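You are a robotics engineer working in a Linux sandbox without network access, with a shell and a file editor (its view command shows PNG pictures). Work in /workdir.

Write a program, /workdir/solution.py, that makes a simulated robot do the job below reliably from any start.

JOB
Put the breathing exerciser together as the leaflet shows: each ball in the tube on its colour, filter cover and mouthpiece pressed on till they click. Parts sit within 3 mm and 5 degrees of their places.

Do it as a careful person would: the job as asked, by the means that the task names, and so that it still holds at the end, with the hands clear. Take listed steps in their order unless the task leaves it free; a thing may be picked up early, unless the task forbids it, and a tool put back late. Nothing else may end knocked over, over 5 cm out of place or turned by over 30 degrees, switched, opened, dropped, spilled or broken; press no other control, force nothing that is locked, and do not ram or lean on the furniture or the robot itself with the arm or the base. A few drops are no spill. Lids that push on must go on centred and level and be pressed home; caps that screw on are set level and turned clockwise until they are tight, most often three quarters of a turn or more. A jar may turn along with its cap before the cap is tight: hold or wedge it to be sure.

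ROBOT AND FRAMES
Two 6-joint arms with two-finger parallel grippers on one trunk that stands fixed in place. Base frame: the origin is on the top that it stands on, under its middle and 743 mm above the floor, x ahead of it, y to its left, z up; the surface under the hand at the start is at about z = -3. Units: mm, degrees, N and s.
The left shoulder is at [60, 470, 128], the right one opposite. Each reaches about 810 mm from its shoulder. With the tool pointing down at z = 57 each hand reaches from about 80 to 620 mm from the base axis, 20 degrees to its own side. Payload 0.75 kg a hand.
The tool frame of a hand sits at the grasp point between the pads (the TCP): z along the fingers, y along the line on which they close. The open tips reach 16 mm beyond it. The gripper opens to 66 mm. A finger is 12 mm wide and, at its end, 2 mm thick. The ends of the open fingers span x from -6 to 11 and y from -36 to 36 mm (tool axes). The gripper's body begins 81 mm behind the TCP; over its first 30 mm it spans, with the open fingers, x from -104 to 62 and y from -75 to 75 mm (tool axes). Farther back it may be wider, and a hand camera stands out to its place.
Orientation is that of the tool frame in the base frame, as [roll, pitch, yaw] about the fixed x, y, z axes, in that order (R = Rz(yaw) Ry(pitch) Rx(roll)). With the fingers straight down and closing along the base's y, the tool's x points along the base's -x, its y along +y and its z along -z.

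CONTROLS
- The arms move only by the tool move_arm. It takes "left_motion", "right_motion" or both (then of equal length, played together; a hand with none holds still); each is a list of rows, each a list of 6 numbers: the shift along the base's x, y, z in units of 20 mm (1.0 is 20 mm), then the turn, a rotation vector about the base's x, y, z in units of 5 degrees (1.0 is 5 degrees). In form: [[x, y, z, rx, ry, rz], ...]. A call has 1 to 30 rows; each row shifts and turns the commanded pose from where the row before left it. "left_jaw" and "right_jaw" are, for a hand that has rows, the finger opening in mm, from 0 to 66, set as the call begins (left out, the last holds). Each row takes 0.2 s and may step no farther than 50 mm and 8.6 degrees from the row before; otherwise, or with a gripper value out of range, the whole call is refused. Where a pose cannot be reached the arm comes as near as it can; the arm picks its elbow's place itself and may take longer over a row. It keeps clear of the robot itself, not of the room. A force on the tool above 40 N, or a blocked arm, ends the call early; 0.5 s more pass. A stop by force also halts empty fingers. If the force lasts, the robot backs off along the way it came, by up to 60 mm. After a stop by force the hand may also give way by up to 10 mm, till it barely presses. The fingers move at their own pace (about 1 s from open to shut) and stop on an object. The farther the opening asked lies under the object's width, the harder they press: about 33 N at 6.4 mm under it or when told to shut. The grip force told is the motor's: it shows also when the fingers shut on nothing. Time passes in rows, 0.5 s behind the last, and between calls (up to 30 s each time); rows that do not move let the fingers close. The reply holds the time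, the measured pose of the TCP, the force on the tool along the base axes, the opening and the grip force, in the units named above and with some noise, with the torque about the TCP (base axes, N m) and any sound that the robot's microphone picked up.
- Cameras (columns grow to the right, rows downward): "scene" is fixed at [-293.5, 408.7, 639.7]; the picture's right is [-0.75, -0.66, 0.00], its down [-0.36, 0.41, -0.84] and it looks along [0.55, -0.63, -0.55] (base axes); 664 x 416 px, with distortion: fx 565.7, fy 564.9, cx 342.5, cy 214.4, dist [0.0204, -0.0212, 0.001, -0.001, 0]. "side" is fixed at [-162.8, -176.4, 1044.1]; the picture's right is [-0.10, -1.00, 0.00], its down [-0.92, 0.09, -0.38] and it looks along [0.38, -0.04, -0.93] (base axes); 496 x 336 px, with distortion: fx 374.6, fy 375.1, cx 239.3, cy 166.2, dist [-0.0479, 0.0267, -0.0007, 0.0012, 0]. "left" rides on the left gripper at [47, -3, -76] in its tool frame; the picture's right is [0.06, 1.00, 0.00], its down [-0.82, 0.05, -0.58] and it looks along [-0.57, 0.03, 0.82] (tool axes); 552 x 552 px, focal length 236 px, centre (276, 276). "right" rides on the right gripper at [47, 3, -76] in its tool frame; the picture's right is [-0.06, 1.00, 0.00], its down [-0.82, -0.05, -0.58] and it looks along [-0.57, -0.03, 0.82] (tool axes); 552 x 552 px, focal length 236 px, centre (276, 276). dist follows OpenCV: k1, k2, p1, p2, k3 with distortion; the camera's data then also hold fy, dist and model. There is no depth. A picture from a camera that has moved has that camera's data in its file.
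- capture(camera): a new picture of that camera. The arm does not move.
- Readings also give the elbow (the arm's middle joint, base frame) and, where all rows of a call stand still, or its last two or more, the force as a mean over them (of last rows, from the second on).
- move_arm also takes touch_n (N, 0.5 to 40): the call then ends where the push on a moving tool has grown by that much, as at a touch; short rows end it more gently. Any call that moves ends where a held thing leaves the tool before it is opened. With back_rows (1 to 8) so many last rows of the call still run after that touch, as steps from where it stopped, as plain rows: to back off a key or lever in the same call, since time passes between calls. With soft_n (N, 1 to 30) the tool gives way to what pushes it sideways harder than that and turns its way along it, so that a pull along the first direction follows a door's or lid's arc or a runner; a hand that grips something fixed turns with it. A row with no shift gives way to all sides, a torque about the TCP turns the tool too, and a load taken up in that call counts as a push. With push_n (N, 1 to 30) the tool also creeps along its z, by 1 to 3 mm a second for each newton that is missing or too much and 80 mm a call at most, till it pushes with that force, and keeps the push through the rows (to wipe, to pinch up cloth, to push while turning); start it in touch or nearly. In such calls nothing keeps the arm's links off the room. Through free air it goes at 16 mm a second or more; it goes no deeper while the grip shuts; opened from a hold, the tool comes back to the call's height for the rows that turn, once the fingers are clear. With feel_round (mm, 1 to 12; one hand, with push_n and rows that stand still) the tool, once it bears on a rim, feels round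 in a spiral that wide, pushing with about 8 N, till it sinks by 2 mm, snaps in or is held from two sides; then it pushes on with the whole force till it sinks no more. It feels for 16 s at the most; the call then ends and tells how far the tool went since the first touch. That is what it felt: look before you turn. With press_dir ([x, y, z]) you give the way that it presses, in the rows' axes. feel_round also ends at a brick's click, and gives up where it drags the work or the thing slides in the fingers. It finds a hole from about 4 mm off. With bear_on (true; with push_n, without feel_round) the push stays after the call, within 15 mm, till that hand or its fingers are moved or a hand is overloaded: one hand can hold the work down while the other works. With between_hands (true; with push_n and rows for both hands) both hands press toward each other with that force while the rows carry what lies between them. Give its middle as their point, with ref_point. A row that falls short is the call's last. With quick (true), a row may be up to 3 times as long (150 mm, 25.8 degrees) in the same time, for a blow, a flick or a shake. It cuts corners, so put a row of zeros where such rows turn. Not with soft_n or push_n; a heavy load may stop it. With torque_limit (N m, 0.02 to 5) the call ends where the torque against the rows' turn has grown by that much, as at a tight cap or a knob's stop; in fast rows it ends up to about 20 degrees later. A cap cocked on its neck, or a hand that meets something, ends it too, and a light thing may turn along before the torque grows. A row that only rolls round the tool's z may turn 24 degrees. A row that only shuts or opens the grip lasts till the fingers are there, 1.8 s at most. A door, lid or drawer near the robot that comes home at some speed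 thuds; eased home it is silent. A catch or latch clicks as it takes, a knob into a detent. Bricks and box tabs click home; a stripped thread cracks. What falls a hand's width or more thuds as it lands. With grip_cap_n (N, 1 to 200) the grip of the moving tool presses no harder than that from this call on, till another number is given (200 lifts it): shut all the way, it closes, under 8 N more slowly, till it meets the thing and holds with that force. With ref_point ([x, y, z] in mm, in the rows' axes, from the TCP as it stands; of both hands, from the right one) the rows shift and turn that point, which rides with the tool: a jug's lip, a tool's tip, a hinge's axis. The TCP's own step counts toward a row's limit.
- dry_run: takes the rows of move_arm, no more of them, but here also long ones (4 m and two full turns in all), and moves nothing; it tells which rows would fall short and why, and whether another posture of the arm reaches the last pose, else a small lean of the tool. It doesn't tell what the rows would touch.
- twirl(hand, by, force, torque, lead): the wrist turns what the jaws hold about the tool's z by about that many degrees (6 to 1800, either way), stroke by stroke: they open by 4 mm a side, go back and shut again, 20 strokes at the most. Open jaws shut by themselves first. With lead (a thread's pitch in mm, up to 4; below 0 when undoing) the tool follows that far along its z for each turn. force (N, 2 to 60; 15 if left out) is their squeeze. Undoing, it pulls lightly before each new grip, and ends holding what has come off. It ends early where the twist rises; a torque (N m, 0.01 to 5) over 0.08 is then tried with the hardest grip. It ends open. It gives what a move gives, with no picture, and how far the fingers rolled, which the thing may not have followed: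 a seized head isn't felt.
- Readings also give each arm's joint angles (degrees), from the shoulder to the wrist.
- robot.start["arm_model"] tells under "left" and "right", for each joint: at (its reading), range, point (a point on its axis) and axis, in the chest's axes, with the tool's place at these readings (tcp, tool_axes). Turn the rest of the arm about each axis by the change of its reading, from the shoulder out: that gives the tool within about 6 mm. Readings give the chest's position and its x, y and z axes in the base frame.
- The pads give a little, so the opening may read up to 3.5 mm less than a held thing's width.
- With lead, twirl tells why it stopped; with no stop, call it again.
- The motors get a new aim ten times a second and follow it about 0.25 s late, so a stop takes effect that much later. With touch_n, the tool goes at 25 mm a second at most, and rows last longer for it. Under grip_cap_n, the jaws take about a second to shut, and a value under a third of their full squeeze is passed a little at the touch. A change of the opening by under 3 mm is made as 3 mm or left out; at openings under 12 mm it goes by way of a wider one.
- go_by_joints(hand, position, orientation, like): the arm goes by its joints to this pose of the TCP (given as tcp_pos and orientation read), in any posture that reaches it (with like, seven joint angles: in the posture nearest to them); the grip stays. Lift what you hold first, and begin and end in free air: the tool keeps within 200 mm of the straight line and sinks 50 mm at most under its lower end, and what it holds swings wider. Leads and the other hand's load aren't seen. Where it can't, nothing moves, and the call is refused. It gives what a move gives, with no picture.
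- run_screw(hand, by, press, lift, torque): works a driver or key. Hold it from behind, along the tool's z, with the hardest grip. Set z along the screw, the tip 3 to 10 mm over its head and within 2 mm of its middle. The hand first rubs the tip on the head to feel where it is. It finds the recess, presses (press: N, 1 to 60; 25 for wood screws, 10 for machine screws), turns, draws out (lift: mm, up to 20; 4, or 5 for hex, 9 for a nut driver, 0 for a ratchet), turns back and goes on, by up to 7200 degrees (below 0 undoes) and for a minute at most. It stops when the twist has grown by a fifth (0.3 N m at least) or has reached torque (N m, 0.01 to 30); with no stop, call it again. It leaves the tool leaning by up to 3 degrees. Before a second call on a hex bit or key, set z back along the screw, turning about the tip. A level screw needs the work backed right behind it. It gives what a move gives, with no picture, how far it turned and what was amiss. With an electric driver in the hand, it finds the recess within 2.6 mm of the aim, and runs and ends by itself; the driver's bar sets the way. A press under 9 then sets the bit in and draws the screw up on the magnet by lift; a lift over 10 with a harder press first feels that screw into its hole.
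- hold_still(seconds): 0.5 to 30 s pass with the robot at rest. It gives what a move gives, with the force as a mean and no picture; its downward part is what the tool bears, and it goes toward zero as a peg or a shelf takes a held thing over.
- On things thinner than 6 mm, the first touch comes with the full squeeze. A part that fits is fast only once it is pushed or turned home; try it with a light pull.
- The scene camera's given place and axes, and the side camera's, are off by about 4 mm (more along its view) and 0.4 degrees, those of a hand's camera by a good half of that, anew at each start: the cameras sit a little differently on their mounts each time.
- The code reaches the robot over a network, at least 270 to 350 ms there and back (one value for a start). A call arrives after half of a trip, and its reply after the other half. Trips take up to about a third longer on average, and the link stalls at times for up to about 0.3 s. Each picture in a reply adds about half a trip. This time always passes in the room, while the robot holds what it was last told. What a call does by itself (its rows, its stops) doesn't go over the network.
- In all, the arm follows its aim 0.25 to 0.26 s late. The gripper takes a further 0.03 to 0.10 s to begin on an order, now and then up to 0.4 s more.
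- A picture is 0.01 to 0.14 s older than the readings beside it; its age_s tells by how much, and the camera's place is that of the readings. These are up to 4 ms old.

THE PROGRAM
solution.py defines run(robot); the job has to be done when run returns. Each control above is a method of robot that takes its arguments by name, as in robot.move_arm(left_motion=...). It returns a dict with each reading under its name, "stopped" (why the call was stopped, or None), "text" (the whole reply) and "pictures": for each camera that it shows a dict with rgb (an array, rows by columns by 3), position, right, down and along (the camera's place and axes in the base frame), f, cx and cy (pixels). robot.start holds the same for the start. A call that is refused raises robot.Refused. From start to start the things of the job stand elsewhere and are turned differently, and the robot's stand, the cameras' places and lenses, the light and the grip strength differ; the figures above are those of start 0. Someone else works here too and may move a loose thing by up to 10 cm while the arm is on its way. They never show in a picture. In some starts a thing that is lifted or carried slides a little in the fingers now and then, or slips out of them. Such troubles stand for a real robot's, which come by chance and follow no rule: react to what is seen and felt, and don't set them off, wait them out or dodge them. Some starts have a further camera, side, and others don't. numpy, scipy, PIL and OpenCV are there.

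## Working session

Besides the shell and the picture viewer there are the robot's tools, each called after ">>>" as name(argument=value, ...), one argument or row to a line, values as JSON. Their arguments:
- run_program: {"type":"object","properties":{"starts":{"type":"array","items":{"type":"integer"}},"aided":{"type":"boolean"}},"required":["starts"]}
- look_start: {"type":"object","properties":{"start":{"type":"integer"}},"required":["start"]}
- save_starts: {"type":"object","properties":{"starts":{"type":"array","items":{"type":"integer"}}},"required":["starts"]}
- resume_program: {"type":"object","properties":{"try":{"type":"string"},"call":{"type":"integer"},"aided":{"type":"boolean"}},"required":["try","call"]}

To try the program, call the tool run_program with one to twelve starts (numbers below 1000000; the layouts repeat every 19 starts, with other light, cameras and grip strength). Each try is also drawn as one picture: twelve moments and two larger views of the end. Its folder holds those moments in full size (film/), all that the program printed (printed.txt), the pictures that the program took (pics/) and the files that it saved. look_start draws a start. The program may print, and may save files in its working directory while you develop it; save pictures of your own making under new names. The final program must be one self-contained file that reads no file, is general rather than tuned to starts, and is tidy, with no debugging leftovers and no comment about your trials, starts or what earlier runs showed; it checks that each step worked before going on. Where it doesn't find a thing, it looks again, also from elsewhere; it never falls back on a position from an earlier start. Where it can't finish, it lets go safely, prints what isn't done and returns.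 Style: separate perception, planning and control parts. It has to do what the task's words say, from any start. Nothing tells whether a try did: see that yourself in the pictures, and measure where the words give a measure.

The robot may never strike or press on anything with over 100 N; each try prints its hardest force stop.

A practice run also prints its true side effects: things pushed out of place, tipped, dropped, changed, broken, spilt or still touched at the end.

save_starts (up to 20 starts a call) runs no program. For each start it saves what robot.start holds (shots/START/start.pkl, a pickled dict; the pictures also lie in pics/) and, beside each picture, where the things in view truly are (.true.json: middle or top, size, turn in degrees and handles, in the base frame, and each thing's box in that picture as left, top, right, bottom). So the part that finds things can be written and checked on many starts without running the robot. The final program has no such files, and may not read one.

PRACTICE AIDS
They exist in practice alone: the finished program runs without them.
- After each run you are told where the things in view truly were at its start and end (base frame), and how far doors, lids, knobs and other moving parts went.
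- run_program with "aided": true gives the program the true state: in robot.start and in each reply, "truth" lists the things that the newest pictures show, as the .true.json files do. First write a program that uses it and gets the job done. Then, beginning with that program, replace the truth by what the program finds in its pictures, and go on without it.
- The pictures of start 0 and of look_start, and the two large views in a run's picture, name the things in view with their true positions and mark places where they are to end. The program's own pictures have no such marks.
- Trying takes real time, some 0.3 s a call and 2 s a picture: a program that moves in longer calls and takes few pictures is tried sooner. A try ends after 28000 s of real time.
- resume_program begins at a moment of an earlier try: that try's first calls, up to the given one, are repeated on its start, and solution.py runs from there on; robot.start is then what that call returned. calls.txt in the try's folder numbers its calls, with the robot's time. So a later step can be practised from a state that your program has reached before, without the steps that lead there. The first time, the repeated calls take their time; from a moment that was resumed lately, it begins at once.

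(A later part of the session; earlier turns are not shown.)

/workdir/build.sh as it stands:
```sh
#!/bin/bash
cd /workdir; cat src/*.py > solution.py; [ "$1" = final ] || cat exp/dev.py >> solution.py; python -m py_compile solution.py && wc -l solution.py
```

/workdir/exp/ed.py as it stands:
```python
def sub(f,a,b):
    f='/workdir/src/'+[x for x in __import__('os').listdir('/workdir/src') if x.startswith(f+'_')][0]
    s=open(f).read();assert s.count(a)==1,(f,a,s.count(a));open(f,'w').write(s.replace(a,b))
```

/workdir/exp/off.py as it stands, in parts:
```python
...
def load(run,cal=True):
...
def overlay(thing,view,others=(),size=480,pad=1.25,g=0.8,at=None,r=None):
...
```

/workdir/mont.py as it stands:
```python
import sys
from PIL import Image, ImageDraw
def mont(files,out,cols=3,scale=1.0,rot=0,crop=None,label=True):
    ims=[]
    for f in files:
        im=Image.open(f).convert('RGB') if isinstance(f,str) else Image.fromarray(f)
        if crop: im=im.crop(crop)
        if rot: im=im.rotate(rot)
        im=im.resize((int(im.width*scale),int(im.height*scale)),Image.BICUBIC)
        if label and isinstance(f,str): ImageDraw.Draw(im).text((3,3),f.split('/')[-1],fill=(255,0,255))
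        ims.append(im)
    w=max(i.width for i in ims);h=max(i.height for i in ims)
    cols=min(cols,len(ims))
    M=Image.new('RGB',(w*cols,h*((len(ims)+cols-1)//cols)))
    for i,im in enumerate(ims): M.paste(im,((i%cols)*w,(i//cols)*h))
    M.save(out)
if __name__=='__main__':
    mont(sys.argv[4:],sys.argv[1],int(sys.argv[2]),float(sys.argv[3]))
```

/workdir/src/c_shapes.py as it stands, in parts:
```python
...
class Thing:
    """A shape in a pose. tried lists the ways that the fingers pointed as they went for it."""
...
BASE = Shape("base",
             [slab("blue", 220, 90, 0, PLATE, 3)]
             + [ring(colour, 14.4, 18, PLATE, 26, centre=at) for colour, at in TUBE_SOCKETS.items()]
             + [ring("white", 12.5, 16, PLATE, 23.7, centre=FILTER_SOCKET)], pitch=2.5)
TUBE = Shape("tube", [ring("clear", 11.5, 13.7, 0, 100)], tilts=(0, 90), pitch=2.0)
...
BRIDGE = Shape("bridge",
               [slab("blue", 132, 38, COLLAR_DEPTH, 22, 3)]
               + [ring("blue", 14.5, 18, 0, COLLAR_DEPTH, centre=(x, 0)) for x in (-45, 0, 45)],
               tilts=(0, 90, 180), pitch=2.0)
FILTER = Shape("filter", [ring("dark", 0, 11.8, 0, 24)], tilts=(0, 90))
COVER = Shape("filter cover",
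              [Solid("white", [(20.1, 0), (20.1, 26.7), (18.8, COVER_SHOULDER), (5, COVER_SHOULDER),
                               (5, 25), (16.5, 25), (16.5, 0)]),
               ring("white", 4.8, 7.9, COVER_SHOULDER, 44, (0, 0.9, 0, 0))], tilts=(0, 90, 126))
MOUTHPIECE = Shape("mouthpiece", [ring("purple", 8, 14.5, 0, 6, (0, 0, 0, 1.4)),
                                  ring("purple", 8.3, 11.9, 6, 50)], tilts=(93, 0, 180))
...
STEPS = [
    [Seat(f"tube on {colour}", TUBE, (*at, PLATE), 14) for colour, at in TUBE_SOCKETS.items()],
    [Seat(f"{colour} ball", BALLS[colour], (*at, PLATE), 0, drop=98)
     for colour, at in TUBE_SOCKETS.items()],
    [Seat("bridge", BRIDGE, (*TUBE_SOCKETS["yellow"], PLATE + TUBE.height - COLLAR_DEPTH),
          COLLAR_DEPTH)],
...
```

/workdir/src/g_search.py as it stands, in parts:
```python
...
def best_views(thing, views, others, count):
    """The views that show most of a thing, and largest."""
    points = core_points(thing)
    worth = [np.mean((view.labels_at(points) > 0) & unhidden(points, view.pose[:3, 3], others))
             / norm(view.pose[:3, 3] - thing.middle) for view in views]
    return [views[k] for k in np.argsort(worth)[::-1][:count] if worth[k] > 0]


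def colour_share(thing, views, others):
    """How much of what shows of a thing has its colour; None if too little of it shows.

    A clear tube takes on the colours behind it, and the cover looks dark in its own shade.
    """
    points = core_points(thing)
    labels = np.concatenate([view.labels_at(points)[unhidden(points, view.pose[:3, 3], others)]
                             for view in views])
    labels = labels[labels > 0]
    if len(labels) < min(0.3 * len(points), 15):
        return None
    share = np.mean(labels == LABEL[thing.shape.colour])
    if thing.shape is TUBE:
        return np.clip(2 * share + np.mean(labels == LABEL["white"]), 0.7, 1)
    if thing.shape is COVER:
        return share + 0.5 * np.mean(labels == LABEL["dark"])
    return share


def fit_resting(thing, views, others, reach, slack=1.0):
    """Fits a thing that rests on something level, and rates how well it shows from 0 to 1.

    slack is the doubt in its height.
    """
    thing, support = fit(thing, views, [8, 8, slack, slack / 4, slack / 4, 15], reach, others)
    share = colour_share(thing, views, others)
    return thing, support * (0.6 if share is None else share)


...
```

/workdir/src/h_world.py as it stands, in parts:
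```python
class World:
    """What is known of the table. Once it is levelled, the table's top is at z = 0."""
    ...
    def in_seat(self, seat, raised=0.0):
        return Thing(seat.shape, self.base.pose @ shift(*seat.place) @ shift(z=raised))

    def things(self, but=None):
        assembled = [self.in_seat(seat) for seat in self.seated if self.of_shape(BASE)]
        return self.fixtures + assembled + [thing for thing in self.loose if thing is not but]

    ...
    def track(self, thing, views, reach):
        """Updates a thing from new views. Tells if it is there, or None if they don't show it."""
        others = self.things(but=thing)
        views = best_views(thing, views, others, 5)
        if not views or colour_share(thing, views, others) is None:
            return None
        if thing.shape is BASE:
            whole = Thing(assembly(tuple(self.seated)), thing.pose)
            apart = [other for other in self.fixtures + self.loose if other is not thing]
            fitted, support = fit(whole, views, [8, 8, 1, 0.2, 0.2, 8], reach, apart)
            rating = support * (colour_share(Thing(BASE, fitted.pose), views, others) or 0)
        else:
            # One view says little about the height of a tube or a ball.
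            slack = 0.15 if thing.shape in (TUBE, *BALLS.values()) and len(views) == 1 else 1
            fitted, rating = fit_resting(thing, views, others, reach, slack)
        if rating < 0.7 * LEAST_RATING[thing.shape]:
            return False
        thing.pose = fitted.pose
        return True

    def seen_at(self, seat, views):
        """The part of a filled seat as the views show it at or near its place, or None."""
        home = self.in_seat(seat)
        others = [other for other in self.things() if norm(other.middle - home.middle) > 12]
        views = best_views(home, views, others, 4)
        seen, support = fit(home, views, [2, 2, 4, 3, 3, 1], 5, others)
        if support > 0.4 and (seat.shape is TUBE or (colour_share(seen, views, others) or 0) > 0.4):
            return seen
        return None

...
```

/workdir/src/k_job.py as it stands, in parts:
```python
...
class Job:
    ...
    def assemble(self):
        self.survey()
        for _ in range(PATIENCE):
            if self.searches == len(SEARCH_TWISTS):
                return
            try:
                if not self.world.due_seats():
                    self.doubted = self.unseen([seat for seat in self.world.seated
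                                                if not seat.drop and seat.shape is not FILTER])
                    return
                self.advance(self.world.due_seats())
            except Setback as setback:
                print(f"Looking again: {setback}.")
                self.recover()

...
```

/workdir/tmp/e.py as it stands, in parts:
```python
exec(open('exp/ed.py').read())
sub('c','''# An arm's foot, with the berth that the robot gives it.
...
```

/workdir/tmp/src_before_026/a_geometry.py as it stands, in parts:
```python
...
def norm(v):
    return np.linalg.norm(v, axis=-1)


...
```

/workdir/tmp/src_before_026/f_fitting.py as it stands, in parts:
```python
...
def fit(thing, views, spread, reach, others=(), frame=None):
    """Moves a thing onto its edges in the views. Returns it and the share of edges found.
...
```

```bash
cd /workdir && cat > exp/t_final.py <<'E'
exec(open('/workdir/exp/off.py').read())
SEATS={x.name:x for st in STEPS for x in st};ims=[]
for run,name in (('027_start5708','filter cover'),('027_start5709','tube on red')):
    views,models,tr,notes=load(run);V=views[-5:]
    n=[n for n in notes if n['shape']=='exerciser'][-1]
    w=World();w.loose=[Thing(BASE,n['p1'])];w.seated=list(SEATS.values());w.track(w.base,V,6)
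    seat=SEATS[name];home=w.in_seat(seat);others=[o for o in w.things() if norm(o.middle-home.middle)>12]
    B=best_views(home,V,others,4);seen,sup=fit(home,B,[2,2,4,3,3,1],5,others)
    print(name,len(B),sup,colour_share(seen,B,others),seen.middle-home.middle)
    ims+=[overlay(seen,v,others) for v in B]+[np.zeros((480,480,3),np.uint8)]*(4-len(B))
mont(ims,'/workdir/tmp/a.png',4,0.85)
E
python exp/t_final.py
```

```text
filter cover 4 0.8835220481592723 None [ 0.03 -0.01  1.26]
tube on red 4 0.7109390235372754 1.0 [ 1.33  3.75 -0.71]
```

View /workdir/tmp/a.png

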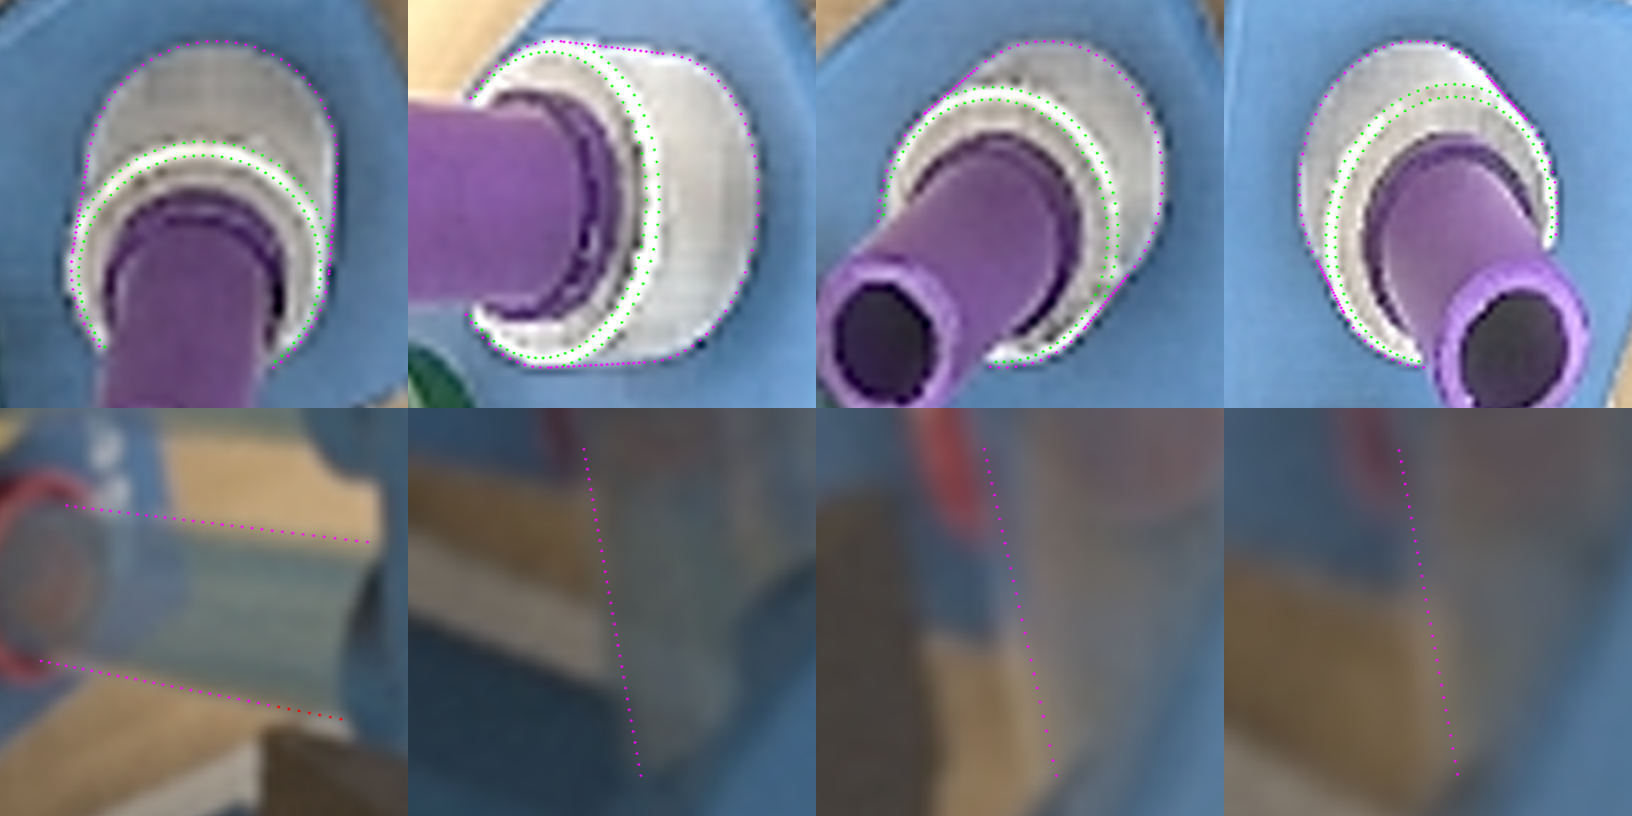

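```bash
cd /workdir && python - <<'E'
exec(open('exp/ed.py').read())
sub('g','''def colour_share(thing, views, others):
    """How much of what shows of a thing has its colour; None if too little of it shows.
''','''def colour_share(thing, views, others, if_hidden=None):
    """How much of what shows of a thing has its colour; if_hidden where too little of it shows.
''')
sub('g','''    if len(labels) < min(0.3 * len(points), 15):
        return None
''','''    if len(labels) < min(0.3 * len(points), 15):
        return if_hidden
''')
sub('g','''    share = colour_share(thing, views, others)
    return thing, support * (0.6 if share is None else share)
''','''    return thing, support * colour_share(thing, views, others, if_hidden=0.6)
''')
sub('h','(colour_share(Thing(BASE, fitted.pose), views, others) or 0)','colour_share(Thing(BASE, fitted.pose), views, others, if_hidden=0)')
sub('h','(seat.shape is TUBE or (colour_share(seen, views, others) or 0) > 0.4)','colour_share(seen, views, others, if_hidden=1) > 0.4')
sub('k','if not seat.drop and seat.shape is not FILTER])','if seat.shape in (BRIDGE, COVER, MOUTHPIECE)])')
E
awk 'length>100' src/*.py; ./build.sh; cat src/e_calibration.py
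```

```text
2401 solution.py
# ======================================================================================
# Perception: calibrating the arms from their own pictures
# ======================================================================================

def locate_mount(views):
    """Sets where one hand's camera sits, from where its open fingertips show."""
    view, model = views[0], views[0].model
    picture = np.percentile([v.rgb[..., 0] for v in views], 65, axis=0).astype(np.float32)
    lines = [((FINGERTIP + [0, view.gap / 2, 0]) * [1, side, 1])[::side] for side in (-1, 1)]
    ends = np.array([pair for line in lines for pair in zip(line, line[1:])])
    points = np.vstack([a + (b - a) * np.linspace(0.15, 0.85, 10)[:, None] for a, b in ends])
    along = np.repeat(ends[:, 1] - ends[:, 0], 10, 0)
    for reach in (20, 10, 5, 3, 3):
        axes, local = model.mount[:3, :3], apply(inverse(model.mount), points)
        planes = np.cross(local, along @ axes)
        planes /= norm(planes[:, :2])[:, None]
        offsets = np.arange(-reach, reach, 0.25)
        lanes = view.pixels(local)[:, None] + planes[:, None, :2] * offsets[:, None]
        miss = offsets[ndimage.gaussian_filter1d(sample(picture, lanes), 3, order=1).argmax(1)]
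        weight = 1 / (1 + (3 * miss / reach) ** 2)
        slopes = -planes @ axes.T * view.lens[0, 0] / local[:, Z:]
        model.errors[6, :3] += np.linalg.lstsq(slopes * weight[:, None], miss * weight)[0]


def detect_features(view):
    sift = cv2.SIFT_create(2000, contrastThreshold=0.012, enable_precise_upscale=True)
    grey = cv2.cvtColor(view.rgb, cv2.COLOR_RGB2GRAY)
    clear = cv2.erode(view.clear, np.ones((9, 9)))
    spots, codes = sift.detectAndCompute(grey, clear)
    if codes is None:
        return np.zeros((0, 3)), np.zeros((0, 128), np.float32)
    return (np.array([(*spot.pt, spot.size) for spot in spots]),
            np.sqrt(codes / (codes.sum(1, keepdims=True) + 1e-6)))


def match_features(first, second, lens):
    """Index pairs of features that are each other's clear best and fit one camera motion."""
    none = np.zeros((0, 2), int)
    if min(len(first[0]), len(second[0])) < 20:
        return none
    likeness = first[1] @ second[1].T
    mine, best, best_back = np.arange(len(likeness)), likeness.argmax(1), likeness.argmax(0)
    top = likeness[mine, best]
    likeness[mine, best] = 0
    pairs = np.c_[mine, best][(best_back[best] == mine) & (1 - top < 0.62 * (1 - likeness.max(1)))]
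    if len(pairs) < 16:
        return none
    _, fits = cv2.findEssentialMat(first[0][pairs[:, 0], :2], second[0][pairs[:, 1], :2], lens,
                                   cv2.USAC_FAST, 0.99, 1.0)
    return none if fits is None or fits.sum() < 14 else pairs[fits[:, 0] > 0]


def feature_tracks(views):
    """For each sighting of a point that shows in several views: view, point, pixel and size."""
    features = [detect_features(view) for view in views]
    first = np.cumsum([0] + [len(spots) for spots, _ in features])
    links = np.vstack([match_features(features[i], features[j], views[i].lens) + first[[i, j]]
                       for i, j in itertools.combinations(range(len(views)), 2)])
    graph = sparse.coo_matrix((np.ones(len(links)), links.T), (first[-1], first[-1]))
    point = connected_components(graph, directed=False)[1]
    view = np.repeat(np.arange(len(views)), np.diff(first))
    _, group, count = np.unique(point * len(views) + view, return_inverse=True, return_counts=True)
    keep = count[group] == 1
    keep &= np.bincount(point, keep)[point] >= 3
    spots = np.vstack([spots for spots, _ in features])[keep]
    return view[keep], np.unique(point[keep], return_inverse=True)[1], spots[:, :2], spots[:, 2]


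def sum_by(index, values):
    total = np.zeros((index.max() + 1,) + values.shape[1:])
    np.add.at(total, index, values)
    return total


def block_rows(blocks, columns, count):
    """A sparse matrix with one block in each block row, in the given block column."""
    shape = (blocks.shape[0] * blocks.shape[1], count * blocks.shape[2])
    return sparse.bsr_matrix((blocks, columns, np.arange(len(blocks) + 1)), shape).tocsr()


class Calibration:
    """Bundle adjustment of both arms' errors and of the points that their cameras saw."""

    MIDDLE = np.array([300.0, 0.0, 250.0])

    def __init__(self, views, models):
        self.views, self.models = views, models
        self.view, self.point, self.pixel, size = feature_tracks(views)
        self.blur = np.maximum(1, size / 4)
        lenses = np.array([view.lens for view in views])[self.view]
        self.focal = lenses[:, 0, :1]
        self.slope = (self.pixel - lenses[:, :2, 2]) / self.focal
        spread = np.tile([1.0] * 3 + [0.4 * DEG] * 3, (7, 1))
        spread[range(6), 3 + np.array(JOINT_AXES)] = 3 * DEG
        spread[6] = [0.3] * 3 + [0.2 * DEG] * 3
        self.stiffness = np.tile(spread.ravel() ** -2, len(HANDS))
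        self.expected = self.errors() * np.tile(np.repeat([0] * 6 + [1], 6), len(HANDS))
        self.points = self.point_spread = self.miss = None

    def errors(self):
        return np.concatenate([self.models[hand].errors.ravel() for hand in HANDS])

    def solve(self):
        """Updates the arm models and returns the well-fixed points."""
        for step in range(26):
            if step in (0, 6, 9):
                self.triangulate(trust=0.99999 if step else 0.97)
            self.improve(tolerance=max(0.45, 20 * 0.65 ** step))
        good = np.bincount(self.point, self.miss < 1)
        return self.points[(good >= 3) & (self.point_spread < 2.5)]

    def triangulate(self, trust):
        cameras = np.array([view.pose for view in self.views])[self.view]
        rays = unit(np.einsum("nij,nj->ni", cameras[:, :3, :3],
                              np.c_[self.slope, np.ones(len(cameras))]))
        reach = cameras[:, Z, 3] / np.maximum(-rays[:, Z], 0.3)
        guess = cameras[:, :3, 3] + rays * reach[:, None]
        across = np.eye(3) - trust * rays[:, :, None] * rays[:, None, :]
        self.points = np.linalg.solve(sum_by(self.point, across),
                                      sum_by(self.point, across @ guess[..., None]))[..., 0]

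    def camera_by_errors(self):
        """How each view's camera shifts and turns with each of the arms' errors."""
        result = np.zeros((len(self.views), 6, len(HANDS), 7, 6))
        for rows, view in zip(result, self.views):
            frames = view.model.frames(view.joints)
            levers = frames[:, :3, 3] - view.pose[:3, 3]
            levers[6] = 0
            own = rows[:, HANDS.index(view.model.hand)]
            for k, axes in enumerate(frames[:, :3, :3]):
                own[:, k] = np.block([[axes, cross_matrix(levers[k]) @ axes], [0 * axes, axes]])
        return result.reshape(6 * len(self.views), -1)

    def improve(self, tolerance):
        cameras = np.array([view.pose for view in self.views])[self.view]
        back = cameras[:, :3, :3].transpose(0, 2, 1)
        sight = self.points[self.point] - cameras[:, :3, 3]
        local = (back @ sight[..., None])[..., 0]
        depth = np.maximum(local[:, Z:], 20)
        slope = local[:, :2] / depth
        miss = (slope - self.slope) * self.focal
        self.miss = norm(miss)
        weight = ((1 + (self.miss / self.blur / tolerance) ** 2) ** -0.7
                  * (local[:, Z] > 20) / (0.3 * self.blur))[:, None]
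        by_point = (back[:, :2] - slope[..., None] * back[:, 2:]) * (
            self.focal * weight / depth)[..., None]
        by_camera = np.concatenate([-by_point, by_point @ cross_matrix(sight)], 2)
        distance = norm(self.points - self.MIDDLE)
        spread = np.linalg.inv(sum_by(self.point, by_point.transpose(0, 2, 1) @ by_point)
                               + np.eye(3) / (3 * distance[:, None, None]) ** 2)
        self.point_spread = np.sqrt(np.trace(spread, axis1=1, axis2=2))

        count, residual = len(self.points), (miss * weight).ravel()
        a = block_rows(by_camera, self.view, len(self.views))
        b = block_rows(by_point, self.point, count)
        spread, mixed = block_rows(spread, np.arange(count), count), a.T @ b
        chain = self.camera_by_errors()
        normal = chain.T @ (a.T @ a - mixed @ spread @ mixed.T).toarray() @ chain
        pull = chain.T @ (a.T @ residual - mixed @ (spread @ (b.T @ residual)))
        change = -np.linalg.solve(normal + np.diag(self.stiffness),
                                  pull + self.stiffness * (self.errors() - self.expected))
        moves = -(spread @ (b.T @ residual + mixed.T @ (chain @ change))).reshape(-1, 3)
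        self.points += moves * np.minimum(1, 0.3 * distance / (norm(moves) + 1e-9))[:, None]
        for hand, part in zip(HANDS, change.reshape(len(HANDS), 7, 6)):
            self.models[hand].errors += part
        for view in self.views:
            view.locate()
```

>>> run_program(
  starts=[7600,7602,7603,7606,7608,7609,7610,7611,7612,7613,7616,7618],
  aided=true,
)

```text
start 7600: the program ran to its end; ended at 688 s after 443 calls; force stops 0; side effects: none; picture: runs/029_start7600/film.png
truly, at the start (base frame, mm): exerciser base middle [132.0, -222.0, 4.0], turned 131.0 degrees; clear tube middle [210.0, 105.0, 41.0], turned -156.0 degrees; red ball middle [332.0, -147.0, 1.0], turned -120.0 degrees; clear tube middle [381.0, -153.0, 5.0], turned 3.0 degrees; yellow ball middle [182.0, -21.0, 1.0], turned 44.0 degrees; clear tube middle [313.0, 77.0, 41.0], turned -33.0 degrees; green ball middle [501.0, 13.0, 1.0], turned -59.0 degrees; top bridge middle [219.0, -582.0, 2.0], turned -84.0 degrees; filter middle [274.0, -82.0, 3.0], turned -135.0 degrees; filter cover middle [304.0, -381.0, 13.0], turned 62.0 degrees; mouthpiece middle [341.0, -196.0, 5.0], turned 35.0 degrees; drying board middle [404.0, 19.0, 2.0], turned -102.0 degrees; exerciser leaflet middle [544.0, -262.0, 124.0], turned -102.0 degrees
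truly, at the end (base frame, mm): exerciser base middle [132.0, -221.0, 4.0], turned 132.0 degrees; clear tube middle [117.0, -215.0, 53.0], turned -152.0 degrees; red ball middle [176.0, -283.0, 13.0], turned -108.0 degrees; clear tube middle [147.0, -249.0, 53.0], turned 171.0 degrees; yellow ball middle [147.0, -249.0, 13.0], turned 99.0 degrees; clear tube middle [176.0, -282.0, 53.0], turned -23.0 degrees; green ball middle [117.0, -217.0, 13.0], turned 57.0 degrees; top bridge middle [147.0, -249.0, 104.0], turned 132.0 degrees; filter middle [74.0, -168.0, 15.0], turned 153.0 degrees; filter cover middle [75.0, -168.0, 26.0], turned 170.0 degrees; mouthpiece middle [74.0, -168.0, 57.0], turned -176.0 degrees; exerciser leaflet middle [544.0, -262.0, 124.0], turned -102.0 degrees
The exerciser is put together.

start 7602: the program ran to its end; ended at 653 s after 409 calls; force stops 0; side effects: none; picture: runs/029_start7602/film.png
truly, at the start (base frame, mm): exerciser base middle [301.0, -96.0, 7.0], turned 13.0 degrees; clear tube middle [338.0, 198.0, 44.0], turned -110.0 degrees; red ball middle [360.0, 348.0, 4.0], turned 20.0 degrees; clear tube middle [237.0, 34.0, 44.0], turned -87.0 degrees; yellow ball middle [614.0, 270.0, 4.0], turned 97.0 degrees; clear tube middle [466.0, 0.0, 44.0], turned 154.0 degrees; green ball middle [360.0, 50.0, 4.0], turned -119.0 degrees; top bridge middle [311.0, -469.0, 5.0], turned -40.0 degrees; filter middle [526.0, -312.0, 6.0], turned -144.0 degrees; filter cover middle [380.0, -272.0, 16.0], turned 7.0 degrees; mouthpiece middle [593.0, -333.0, 8.0], turned 119.0 degrees; drying board middle [450.0, 179.0, 5.0], turned -87.0 degrees; exerciser leaflet middle [667.0, -64.0, 127.0], turned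 -86.0 degrees
truly, at the end (base frame, mm): exerciser base middle [299.0, -97.0, 7.0], turned 13.0 degrees; clear tube middle [224.0, -107.0, 56.0], turned -147.0 degrees; red ball middle [223.0, -107.0, 16.0], turned -36.0 degrees; clear tube middle [312.0, -86.0, 56.0], turned -93.0 degrees; yellow ball middle [269.0, -96.0, 16.0], turned 23.0 degrees; clear tube middle [268.0, -96.0, 56.0], turned 120.0 degrees; green ball middle [312.0, -86.0, 16.0], turned -161.0 degrees; top bridge middle [269.0, -97.0, 107.0], turned 13.0 degrees; filter middle [373.0, -72.0, 18.0], turned 30.0 degrees; filter cover middle [374.0, -72.0, 29.0], turned 12.0 degrees; mouthpiece middle [373.0, -71.0, 60.0], turned -44.0 degrees; pot of basil middle [632.0, 480.0, 119.0], turned -75.0 degrees
The exerciser is put together.

start 7603: the program ran to its end; ended at 840 s after 546 calls; force stops 0; side effects: none; picture: runs/029_start7603/film.png
truly, at the start (base frame, mm): exerciser base middle [227.0, -155.0, 13.0], turned -37.0 degrees; clear tube middle [305.0, 342.0, 50.0], turned -98.0 degrees; red ball middle [433.0, -36.0, 10.0], turned -69.0 degrees; clear tube middle [364.0, 42.0, 50.0], turned -97.0 degrees; yellow ball middle [289.0, 221.0, 10.0], turned -5.0 degrees; clear tube middle [176.0, 138.0, 50.0], turned -87.0 degrees; green ball middle [382.0, 237.0, 18.0], turned 68.0 degrees; top bridge middle [446.0, -418.0, 11.0], turned 93.0 degrees; filter middle [366.0, -342.0, 12.0], turned -45.0 degrees; filter cover middle [297.0, -357.0, 22.0], turned -88.0 degrees; mouthpiece middle [99.0, -302.0, 13.0], turned -31.0 degrees; drying board middle [383.0, 177.0, 11.0], turned -92.0 degrees; exerciser leaflet middle [570.0, -73.0, 132.0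], turned -91.0 degrees
truly, at the end (base frame, mm): exerciser base middle [228.0, -156.0, 13.0], turned -37.0 degrees; clear tube middle [209.0, -131.0, 62.0], turned -131.0 degrees; red ball middle [174.0, -105.0, 22.0], turned 12.0 degrees; clear tube middle [173.0, -104.0, 62.0], turned -123.0 degrees; yellow ball middle [210.0, -131.0, 22.0], turned -74.0 degrees; clear tube middle [244.0, -158.0, 62.0], turned -94.0 degrees; green ball middle [245.0, -157.0, 22.0], turned 19.0 degrees; top bridge middle [209.0, -131.0, 113.0], turned 143.0 degrees; filter middle [295.0, -196.0, 24.0], turned 70.0 degrees; filter cover middle [294.0, -197.0, 34.0], turned -36.0 degrees; mouthpiece middle [294.0, -196.0, 66.0], turned -40.0 degrees; pot of basil middle [581.0, 467.0, 125.0], turned -79.0 degrees; drying board middle [383.0, 177.0, 11.0], turned -92.0 degrees
Looking again: the bridge isn't where it was.
The exerciser is put together.

start 7606: the program ran to its end; ended at 1025 s after 691 calls; force stops 0; side effects: none; picture: runs/029_start7606/film.png
truly, at the start (base frame, mm): exerciser base middle [404.0, 62.0, 4.0], turned 64.0 degrees; clear tube middle [221.0, 238.0, 41.0], turned -86.0 degrees; red ball middle [240.0, 412.0, 1.0], turned -49.0 degrees; clear tube middle [430.0, 458.0, 5.0], turned -9.0 degrees; yellow ball middle [250.0, 148.0, 1.0], turned 135.0 degrees; clear tube middle [587.0, 329.0, 41.0], turned 72.0 degrees; green ball middle [372.0, 222.0, 9.0], turned 116.0 degrees; top bridge middle [443.0, -272.0, 2.0], turned 100.0 degrees; filter middle [150.0, -347.0, 3.0], turned 84.0 degrees; filter cover middle [339.0, -241.0, 13.0], turned 159.0 degrees; mouthpiece middle [248.0, -120.0, 5.0], turned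 -59.0 degrees; drying board middle [432.0, 291.0, 2.0], turned -98.0 degrees; exerciser leaflet middle [592.0, 15.0, 124.0], turned -98.0 degrees
truly, at the end (base frame, mm): exerciser base middle [400.0, 60.0, 4.0], turned 63.0 degrees; clear tube middle [399.0, 78.0, 53.0], turned -83.0 degrees; red ball middle [360.0, -2.0, 13.0], turned -73.0 degrees; clear tube middle [379.0, 37.0, 53.0], turned 49.0 degrees; yellow ball middle [378.0, 39.0, 13.0], turned 96.0 degrees; clear tube middle [359.0, -2.0, 53.0], turned 33.0 degrees; green ball middle [400.0, 78.0, 13.0], turned 27.0 degrees; top bridge middle [379.0, 37.0, 104.0], turned 63.0 degrees; filter cover middle [428.0, 133.0, 26.0], turned -151.0 degrees; mouthpiece middle [428.0, 133.0, 57.0], turned -74.0 degrees; drying board middle [432.0, 291.0, 2.0], turned -98.0 degrees
Looking again: the tube isn't where it was.
Looking again: the filter cover isn't where it was.
The exerciser is put together.

start 7608: the program ran to its end; ended at 817 s after 499 calls; force stops 0; side effects: none; picture: runs/029_start7608/film.png
truly, at the start (base frame, mm): exerciser base middle [245.0, -44.0, 4.0], turned 83.0 degrees; clear tube middle [407.0, 268.0, 49.0], turned -42.0 degrees; red ball middle [172.0, 251.0, 1.0], turned 53.0 degrees; clear tube middle [425.0, 34.0, 5.0], turned -180.0 degrees; yellow ball middle [365.0, -184.0, 1.0], turned -15.0 degrees; clear tube middle [397.0, -16.0, 41.0], turned -11.0 degrees; green ball middle [403.0, 322.0, 1.0], turned 66.0 degrees; top bridge middle [194.0, -348.0, 2.0], turned 103.0 degrees; filter middle [445.0, -256.0, 3.0], turned -123.0 degrees; filter cover middle [580.0, -287.0, 13.0], turned 140.0 degrees; mouthpiece middle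 [389.0, -68.0, 5.0], turned -174.0 degrees; drying board middle [443.0, 185.0, 2.0], turned -92.0 degrees; exerciser leaflet middle [626.0, -25.0, 124.0], turned -91.0 degrees
truly, at the end (base frame, mm): exerciser base middle [247.0, -44.0, 4.0], turned 84.0 degrees; clear tube middle [241.0, -28.0, 53.0], turned -82.0 degrees; red ball middle [231.0, -119.0, 13.0], turned -119.0 degrees; clear tube middle [236.0, -73.0, 53.0], turned -30.0 degrees; yellow ball middle [236.0, -73.0, 13.0], turned 24.0 degrees; clear tube middle [231.0, -118.0, 53.0], turned 25.0 degrees; green ball middle [240.0, -28.0, 13.0], turned 56.0 degrees; top bridge middle [236.0, -73.0, 104.0], turned 84.0 degrees; filter middle [247.0, 34.0, 15.0], turned 146.0 degrees; filter cover middle [247.0, 34.0, 26.0], turned -40.0 degrees; mouthpiece middle [247.0, 34.0, 58.0], turned 85.0 degrees; drying board middle [443.0, 185.0, 2.0], turned -92.0 degrees
The exerciser is put together.

start 7609: the program ran to its end; ended at 737 s after 472 calls; force stops 0; side effects: none; picture: runs/029_start7609/film.png
truly, at the start (base frame, mm): exerciser base middle [358.0, -60.0, 9.0], turned -163.0 degrees; clear tube middle [193.0, 178.0, 46.0], turned -179.0 degrees; red ball middle [303.0, 138.0, 6.0], turned 176.0 degrees; clear tube middle [88.0, 199.0, 46.0], turned 151.0 degrees; yellow ball middle [165.0, -48.0, 6.0], turned -46.0 degrees; clear tube middle [119.0, 30.0, 46.0], turned -66.0 degrees; green ball middle [250.0, 31.0, 6.0], turned -95.0 degrees; top bridge middle [483.0, -312.0, 7.0], turned 71.0 degrees; filter middle [360.0, 110.0, 8.0], turned -59.0 degrees; filter cover middle [320.0, -198.0, 18.0], turned 86.0 degrees; mouthpiece middle [391.0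, -161.0, 10.0], turned -142.0 degrees; exerciser leaflet middle [581.0, 51.0, 129.0], turned -85.0 degrees; drying board middle [362.0, 284.0, 7.0], turned -85.0 degrees
truly, at the end (base frame, mm): exerciser base middle [358.0, -61.0, 9.0], turned -163.0 degrees; clear tube middle [389.0, -59.0, 58.0], turned 116.0 degrees; red ball middle [432.0, -46.0, 18.0], turned -163.0 degrees; clear tube middle [432.0, -46.0, 58.0], turned 157.0 degrees; yellow ball middle [390.0, -58.0, 18.0], turned -79.0 degrees; clear tube middle [346.0, -72.0, 58.0], turned -51.0 degrees; green ball middle [346.0, -72.0, 18.0], turned -151.0 degrees; top bridge middle [389.0, -59.0, 109.0], turned 17.0 degrees; filter middle [285.0, -91.0, 20.0], turned -49.0 degrees; filter cover middle [286.0, -91.0, 31.0], turned 101.0 degrees; mouthpiece middle [286.0, -91.0, 63.0], turned -167.0 degrees; drying board middle [362.0, 284.0, 7.0], turned -85.0 degrees; pot of basil middle [538.0, 589.0, 121.0], turned -73.0 degrees
The exerciser is put together.

start 7610: the program ran to its end; ended at 757 s after 487 calls; force stops 0; side effects: none; picture: runs/029_start7610/film.png
truly, at the start (base frame, mm): exerciser base middle [278.0, -96.0, 4.0], turned -88.0 degrees; clear tube middle [223.0, 205.0, 41.0], turned 114.0 degrees; red ball middle [276.0, 336.0, 1.0], turned 128.0 degrees; clear tube middle [463.0, 363.0, 41.0], turned 112.0 degrees; yellow ball middle [410.0, -14.0, 1.0], turned -44.0 degrees; clear tube middle [334.0, 27.0, 5.0], turned -177.0 degrees; green ball middle [482.0, 259.0, 1.0], turned -180.0 degrees; top bridge middle [223.0, -391.0, 2.0], turned -180.0 degrees; filter middle [471.0, -341.0, 3.0], turned 140.0 degrees; filter cover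 middle [376.0, -310.0, 13.0], turned -41.0 degrees; mouthpiece middle [455.0, -273.0, 4.0], turned 162.0 degrees; drying board middle [398.0, 188.0, 2.0], turned -88.0 degrees; exerciser leaflet middle [599.0, -67.0, 124.0], turned -89.0 degrees
truly, at the end (base frame, mm): exerciser base middle [279.0, -97.0, 4.0], turned -88.0 degrees; clear tube middle [285.0, -22.0, 53.0], turned 109.0 degrees; red ball middle [284.0, -22.0, 13.0], turned 67.0 degrees; clear tube middle [286.0, -67.0, 53.0], turned -50.0 degrees; yellow ball middle [286.0, -66.0, 13.0], turned 6.0 degrees; clear tube middle [288.0, -112.0, 53.0], turned 47.0 degrees; green ball middle [287.0, -112.0, 13.0], turned 107.0 degrees; top bridge middle [286.0, -66.0, 104.0], turned -88.0 degrees; filter middle [290.0, -174.0, 15.0], turned 152.0 degrees; filter cover middle [289.0, -175.0, 26.0], turned -7.0 degrees; mouthpiece middle [289.0, -174.0, 57.0], turned -74.0 degrees; pot of basil middle [589.0, 484.0, 116.0], turned -76.0 degrees; drying board middle [398.0, 188.0, 2.0], turned -88.0 degrees
The exerciser is put together.

start 7611: the program ran to its end; ended at 697 s after 457 calls; force stops 0; side effects: none; picture: runs/029_start7611/film.png
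truly, at the start (base frame, mm): exerciser base middle [272.0, -34.0, 4.0], turned -75.0 degrees; clear tube middle [288.0, 380.0, 41.0], turned -34.0 degrees; red ball middle [228.0, 139.0, 1.0], turned -160.0 degrees; clear tube middle [435.0, 308.0, 5.0], turned 104.0 degrees; yellow ball middle [142.0, -130.0, 1.0], turned 134.0 degrees; clear tube middle [158.0, 53.0, 41.0], turned -116.0 degrees; green ball middle [79.0, 88.0, 1.0], turned -170.0 degrees; top bridge middle [265.0, -202.0, 2.0], turned 9.0 degrees; filter middle [411.0, 10.0, 3.0], turned -79.0 degrees; filter cover middle [398.0, -95.0, 13.0], turned 64.0 degrees; mouthpiece middle [336.0, -344.0, 5.0], turned 141.0 degrees; drying board middle [310.0, 228.0, 2.0], turned -76.0 degrees; exerciser leaflet middle [544.0, 22.0, 124.0], turned -80.0 degrees
truly, at the end (base frame, mm): exerciser base middle [271.0, -34.0, 4.0], turned -75.0 degrees; clear tube middle [271.0, -3.0, 53.0], turned -92.0 degrees; red ball middle [261.0, 41.0, 13.0], turned -122.0 degrees; clear tube middle [283.0, -47.0, 53.0], turned -86.0 degrees; yellow ball middle [271.0, -3.0, 13.0], turned 165.0 degrees; clear tube middle [260.0, 41.0, 53.0], turned -99.0 degrees; green ball middle [283.0, -47.0, 13.0], turned -63.0 degrees; top bridge middle [272.0, -3.0, 104.0], turned 105.0 degrees; filter middle [299.0, -107.0, 15.0], turned -37.0 degrees; filter cover middle [299.0, -108.0, 26.0], turned 56.0 degrees; mouthpiece middle [299.0, -107.0, 57.0], turned -47.0 degrees; pot of basil middle [448.0, 553.0, 116.0], turned -68.0 degrees; drying board middle [310.0, 228.0, 2.0], turned -76.0 degrees
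The exerciser is put together.

start 7612: the program ran to its end; ended at 703 s after 452 calls; force stops 0; side effects: none; picture: runs/029_start7612/film.png
truly, at the start (base frame, mm): exerciser base middle [222.0, -45.0, 12.0], turned -148.0 degrees; clear tube middle [298.0, 422.0, 49.0], turned 59.0 degrees; red ball middle [234.0, 284.0, 9.0], turned 105.0 degrees; clear tube middle [225.0, 84.0, 49.0], turned -59.0 degrees; yellow ball middle [465.0, 212.0, 9.0], turned 83.0 degrees; clear tube middle [261.0, 168.0, 49.0], turned 77.0 degrees; green ball middle [439.0, -12.0, 9.0], turned 140.0 degrees; top bridge middle [351.0, -148.0, 10.0], turned -152.0 degrees; filter middle [448.0, -103.0, 11.0], turned -28.0 degrees; filter cover middle [296.0, -355.0, 21.0], turned 22.0 degrees; mouthpiece middle [441.0, -383.0, 12.0], turned -161.0 degrees; drying board middle [355.0, 250.0, 10.0], turned -76.0 degrees; exerciser leaflet middle [595.0, -48.0, 131.0], turned -76.0 degrees
truly, at the end (base frame, mm): exerciser base middle [223.0, -46.0, 12.0], turned -148.0 degrees; clear tube middle [253.0, -36.0, 61.0], turned 105.0 degrees; red ball middle [291.0, -14.0, 21.0], turned -16.0 degrees; clear tube middle [291.0, -13.0, 61.0], turned -28.0 degrees; yellow ball middle [252.0, -38.0, 21.0], turned -37.0 degrees; clear tube middle [214.0, -60.0, 61.0], turned 68.0 degrees; green ball middle [214.0, -61.0, 21.0], turned 110.0 degrees; top bridge middle [253.0, -36.0, 112.0], turned -148.0 degrees; filter middle [161.0, -94.0, 23.0], turned -33.0 degrees; filter cover middle [161.0, -94.0, 33.0], turned -23.0 degrees; mouthpiece middle [161.0, -94.0, 65.0], turned 169.0 degrees; pot of basil middle [477.0, 581.0, 124.0], turned -64.0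 degrees; drying board middle [355.0, 250.0, 10.0], turned -76.0 degrees
The exerciser is put together.

start 7613: the program ran to its end; ended at 749 s after 490 calls; force stops 0; side effects: none; picture: runs/029_start7613/film.png
truly, at the start (base frame, mm): exerciser base middle [258.0, -107.0, 5.0], turned 149.0 degrees; clear tube middle [386.0, 41.0, 6.0], turned 165.0 degrees; red ball middle [520.0, 342.0, 2.0], turned 111.0 degrees; clear tube middle [451.0, 27.0, 42.0], turned 44.0 degrees; yellow ball middle [505.0, 63.0, 2.0], turned 71.0 degrees; clear tube middle [240.0, 85.0, 42.0], turned -26.0 degrees; green ball middle [340.0, 153.0, 2.0], turned 124.0 degrees; top bridge middle [419.0, -285.0, 3.0], turned 5.0 degrees; filter middle [446.0, -331.0, 4.0], turned 102.0 degrees; filter cover middle [457.0, -114.0, 14.0], turned -99.0 degrees; mouthpiece middle [389.0, -480.0, 6.0], turned 158.0 degrees; drying board middle [440.0, 199.0, 3.0], turned -85.0 degrees; exerciser leaflet middle [655.0, -59.0, 125.0], turned -87.0 degrees
truly, at the end (base frame, mm): exerciser base middle [259.0, -106.0, 5.0], turned 150.0 degrees; clear tube middle [281.0, -128.0, 54.0], turned 165.0 degrees; red ball middle [319.0, -151.0, 14.0], turned 154.0 degrees; clear tube middle [242.0, -105.0, 54.0], turned 15.0 degrees; yellow ball middle [280.0, -128.0, 14.0], turned 83.0 degrees; clear tube middle [319.0, -151.0, 54.0], turned -51.0 degrees; green ball middle [242.0, -106.0, 14.0], turned 62.0 degrees; top bridge middle [281.0, -128.0, 105.0], turned -30.0 degrees; filter middle [188.0, -74.0, 16.0], turned 68.0 degrees; filter cover middle [188.0, -73.0, 27.0], turned -153.0 degrees; mouthpiece middle [188.0, -73.0, 59.0], turned -154.0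 degrees; pot of basil middle [616.0, 504.0, 117.0], turned -73.0 degrees; drying board middle [440.0, 199.0, 3.0], turned -85.0 degrees
The exerciser is put together.

start 7616: the program ran to its end; ended at 712 s after 470 calls; force stops 0; side effects: none; picture: runs/029_start7616/film.png
truly, at the start (base frame, mm): exerciser base middle [254.0, 40.0, 7.0], turned -180.0 degrees; clear tube middle [539.0, 403.0, 8.0], turned 166.0 degrees; red ball middle [491.0, 96.0, 4.0], turned 0.0 degrees; clear tube middle [298.0, 281.0, 44.0], turned -49.0 degrees; yellow ball middle [378.0, 119.0, 4.0], turned 121.0 degrees; clear tube middle [355.0, 280.0, 44.0], turned 122.0 degrees; green ball middle [342.0, 162.0, 4.0], turned 12.0 degrees; top bridge middle [269.0, -342.0, 5.0], turned 135.0 degrees; filter middle [262.0, -229.0, 6.0], turned -48.0 degrees; filter cover middle [106.0, -55.0, 16.0], turned 31.0 degrees; mouthpiece middle [347.0, -111.0, 7.0], turned -118.0 degrees; drying board middle [494.0, 251.0, 5.0], turned -104.0 degrees; exerciser leaflet middle [647.0, 60.0, 127.0], turned -103.0 degrees
truly, at the end (base frame, mm): exerciser base middle [254.0, 38.0, 7.0], turned -180.0 degrees; clear tube middle [284.0, 31.0, 56.0], turned -150.0 degrees; red ball middle [329.0, 31.0, 16.0], turned 59.0 degrees; clear tube middle [330.0, 31.0, 56.0], turned -51.0 degrees; yellow ball middle [284.0, 30.0, 16.0], turned 92.0 degrees; clear tube middle [239.0, 30.0, 56.0], turned 49.0 degrees; green ball middle [240.0, 30.0, 16.0], turned 56.0 degrees; top bridge middle [285.0, 31.0, 107.0], turned 0.0 degrees; filter middle [177.0, 30.0, 18.0], turned -79.0 degrees; filter cover middle [176.0, 30.0, 29.0], turned -45.0 degrees;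 mouthpiece middle [176.0, 29.0, 60.0], turned -113.0 degrees; drying board middle [494.0, 251.0, 5.0], turned -104.0 degrees
The exerciser is put together.

start 7618: the program ran to its end; ended at 725 s after 512 calls; force stops 0; side effects: none; picture: runs/029_start7618/film.png
truly, at the start (base frame, mm): exerciser base middle [187.0, -12.0, 4.0], turned -131.0 degrees; clear tube middle [231.0, 314.0, 41.0], turned 107.0 degrees; red ball middle [472.0, -3.0, 1.0], turned -58.0 degrees; clear tube middle [354.0, 418.0, 41.0], turned 158.0 degrees; yellow ball middle [376.0, 282.0, 9.0], turned -59.0 degrees; clear tube middle [603.0, 320.0, 41.0], turned -15.0 degrees; green ball middle [537.0, 285.0, 1.0], turned -46.0 degrees; top bridge middle [521.0, -309.0, 2.0], turned 37.0 degrees; filter middle [343.0, 48.0, 3.0], turned 116.0 degrees; filter cover middle [359.0, -11.0, 13.0], turned 53.0 degrees; mouthpiece middle [376.0, -220.0, 4.0], turned 167.0 degrees; drying board middle [408.0, 247.0, 2.0], turned -88.0 degrees; exerciser leaflet middle [642.0, 16.0, 124.0], turned -87.0 degrees
truly, at the end (base frame, mm): exerciser base middle [188.0, -11.0, 4.0], turned -131.0 degrees; clear tube middle [184.0, -28.0, 53.0], turned 53.0 degrees; red ball middle [245.0, 39.0, 13.0], turned -147.0 degrees; clear tube middle [243.0, 40.0, 53.0], turned 96.0 degrees; yellow ball middle [214.0, 6.0, 13.0], turned -118.0 degrees; clear tube middle [214.0, 6.0, 53.0], turned -142.0 degrees; green ball middle [184.0, -28.0, 13.0], turned -86.0 degrees; top bridge middle [214.0, 6.0, 104.0], turned 48.0 degrees; filter middle [142.0, -75.0, 15.0], turned 68.0 degrees; filter cover middle [142.0, -75.0, 25.0], turned 42.0 degrees; mouthpiece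 middle [142.0, -75.0, 57.0], turned -130.0 degrees; drying board middle [408.0, 247.0, 2.0], turned -88.0 degrees; pot of basil middle [618.0, 556.0, 116.0], turned -75.0 degrees
The exerciser is put together.
```

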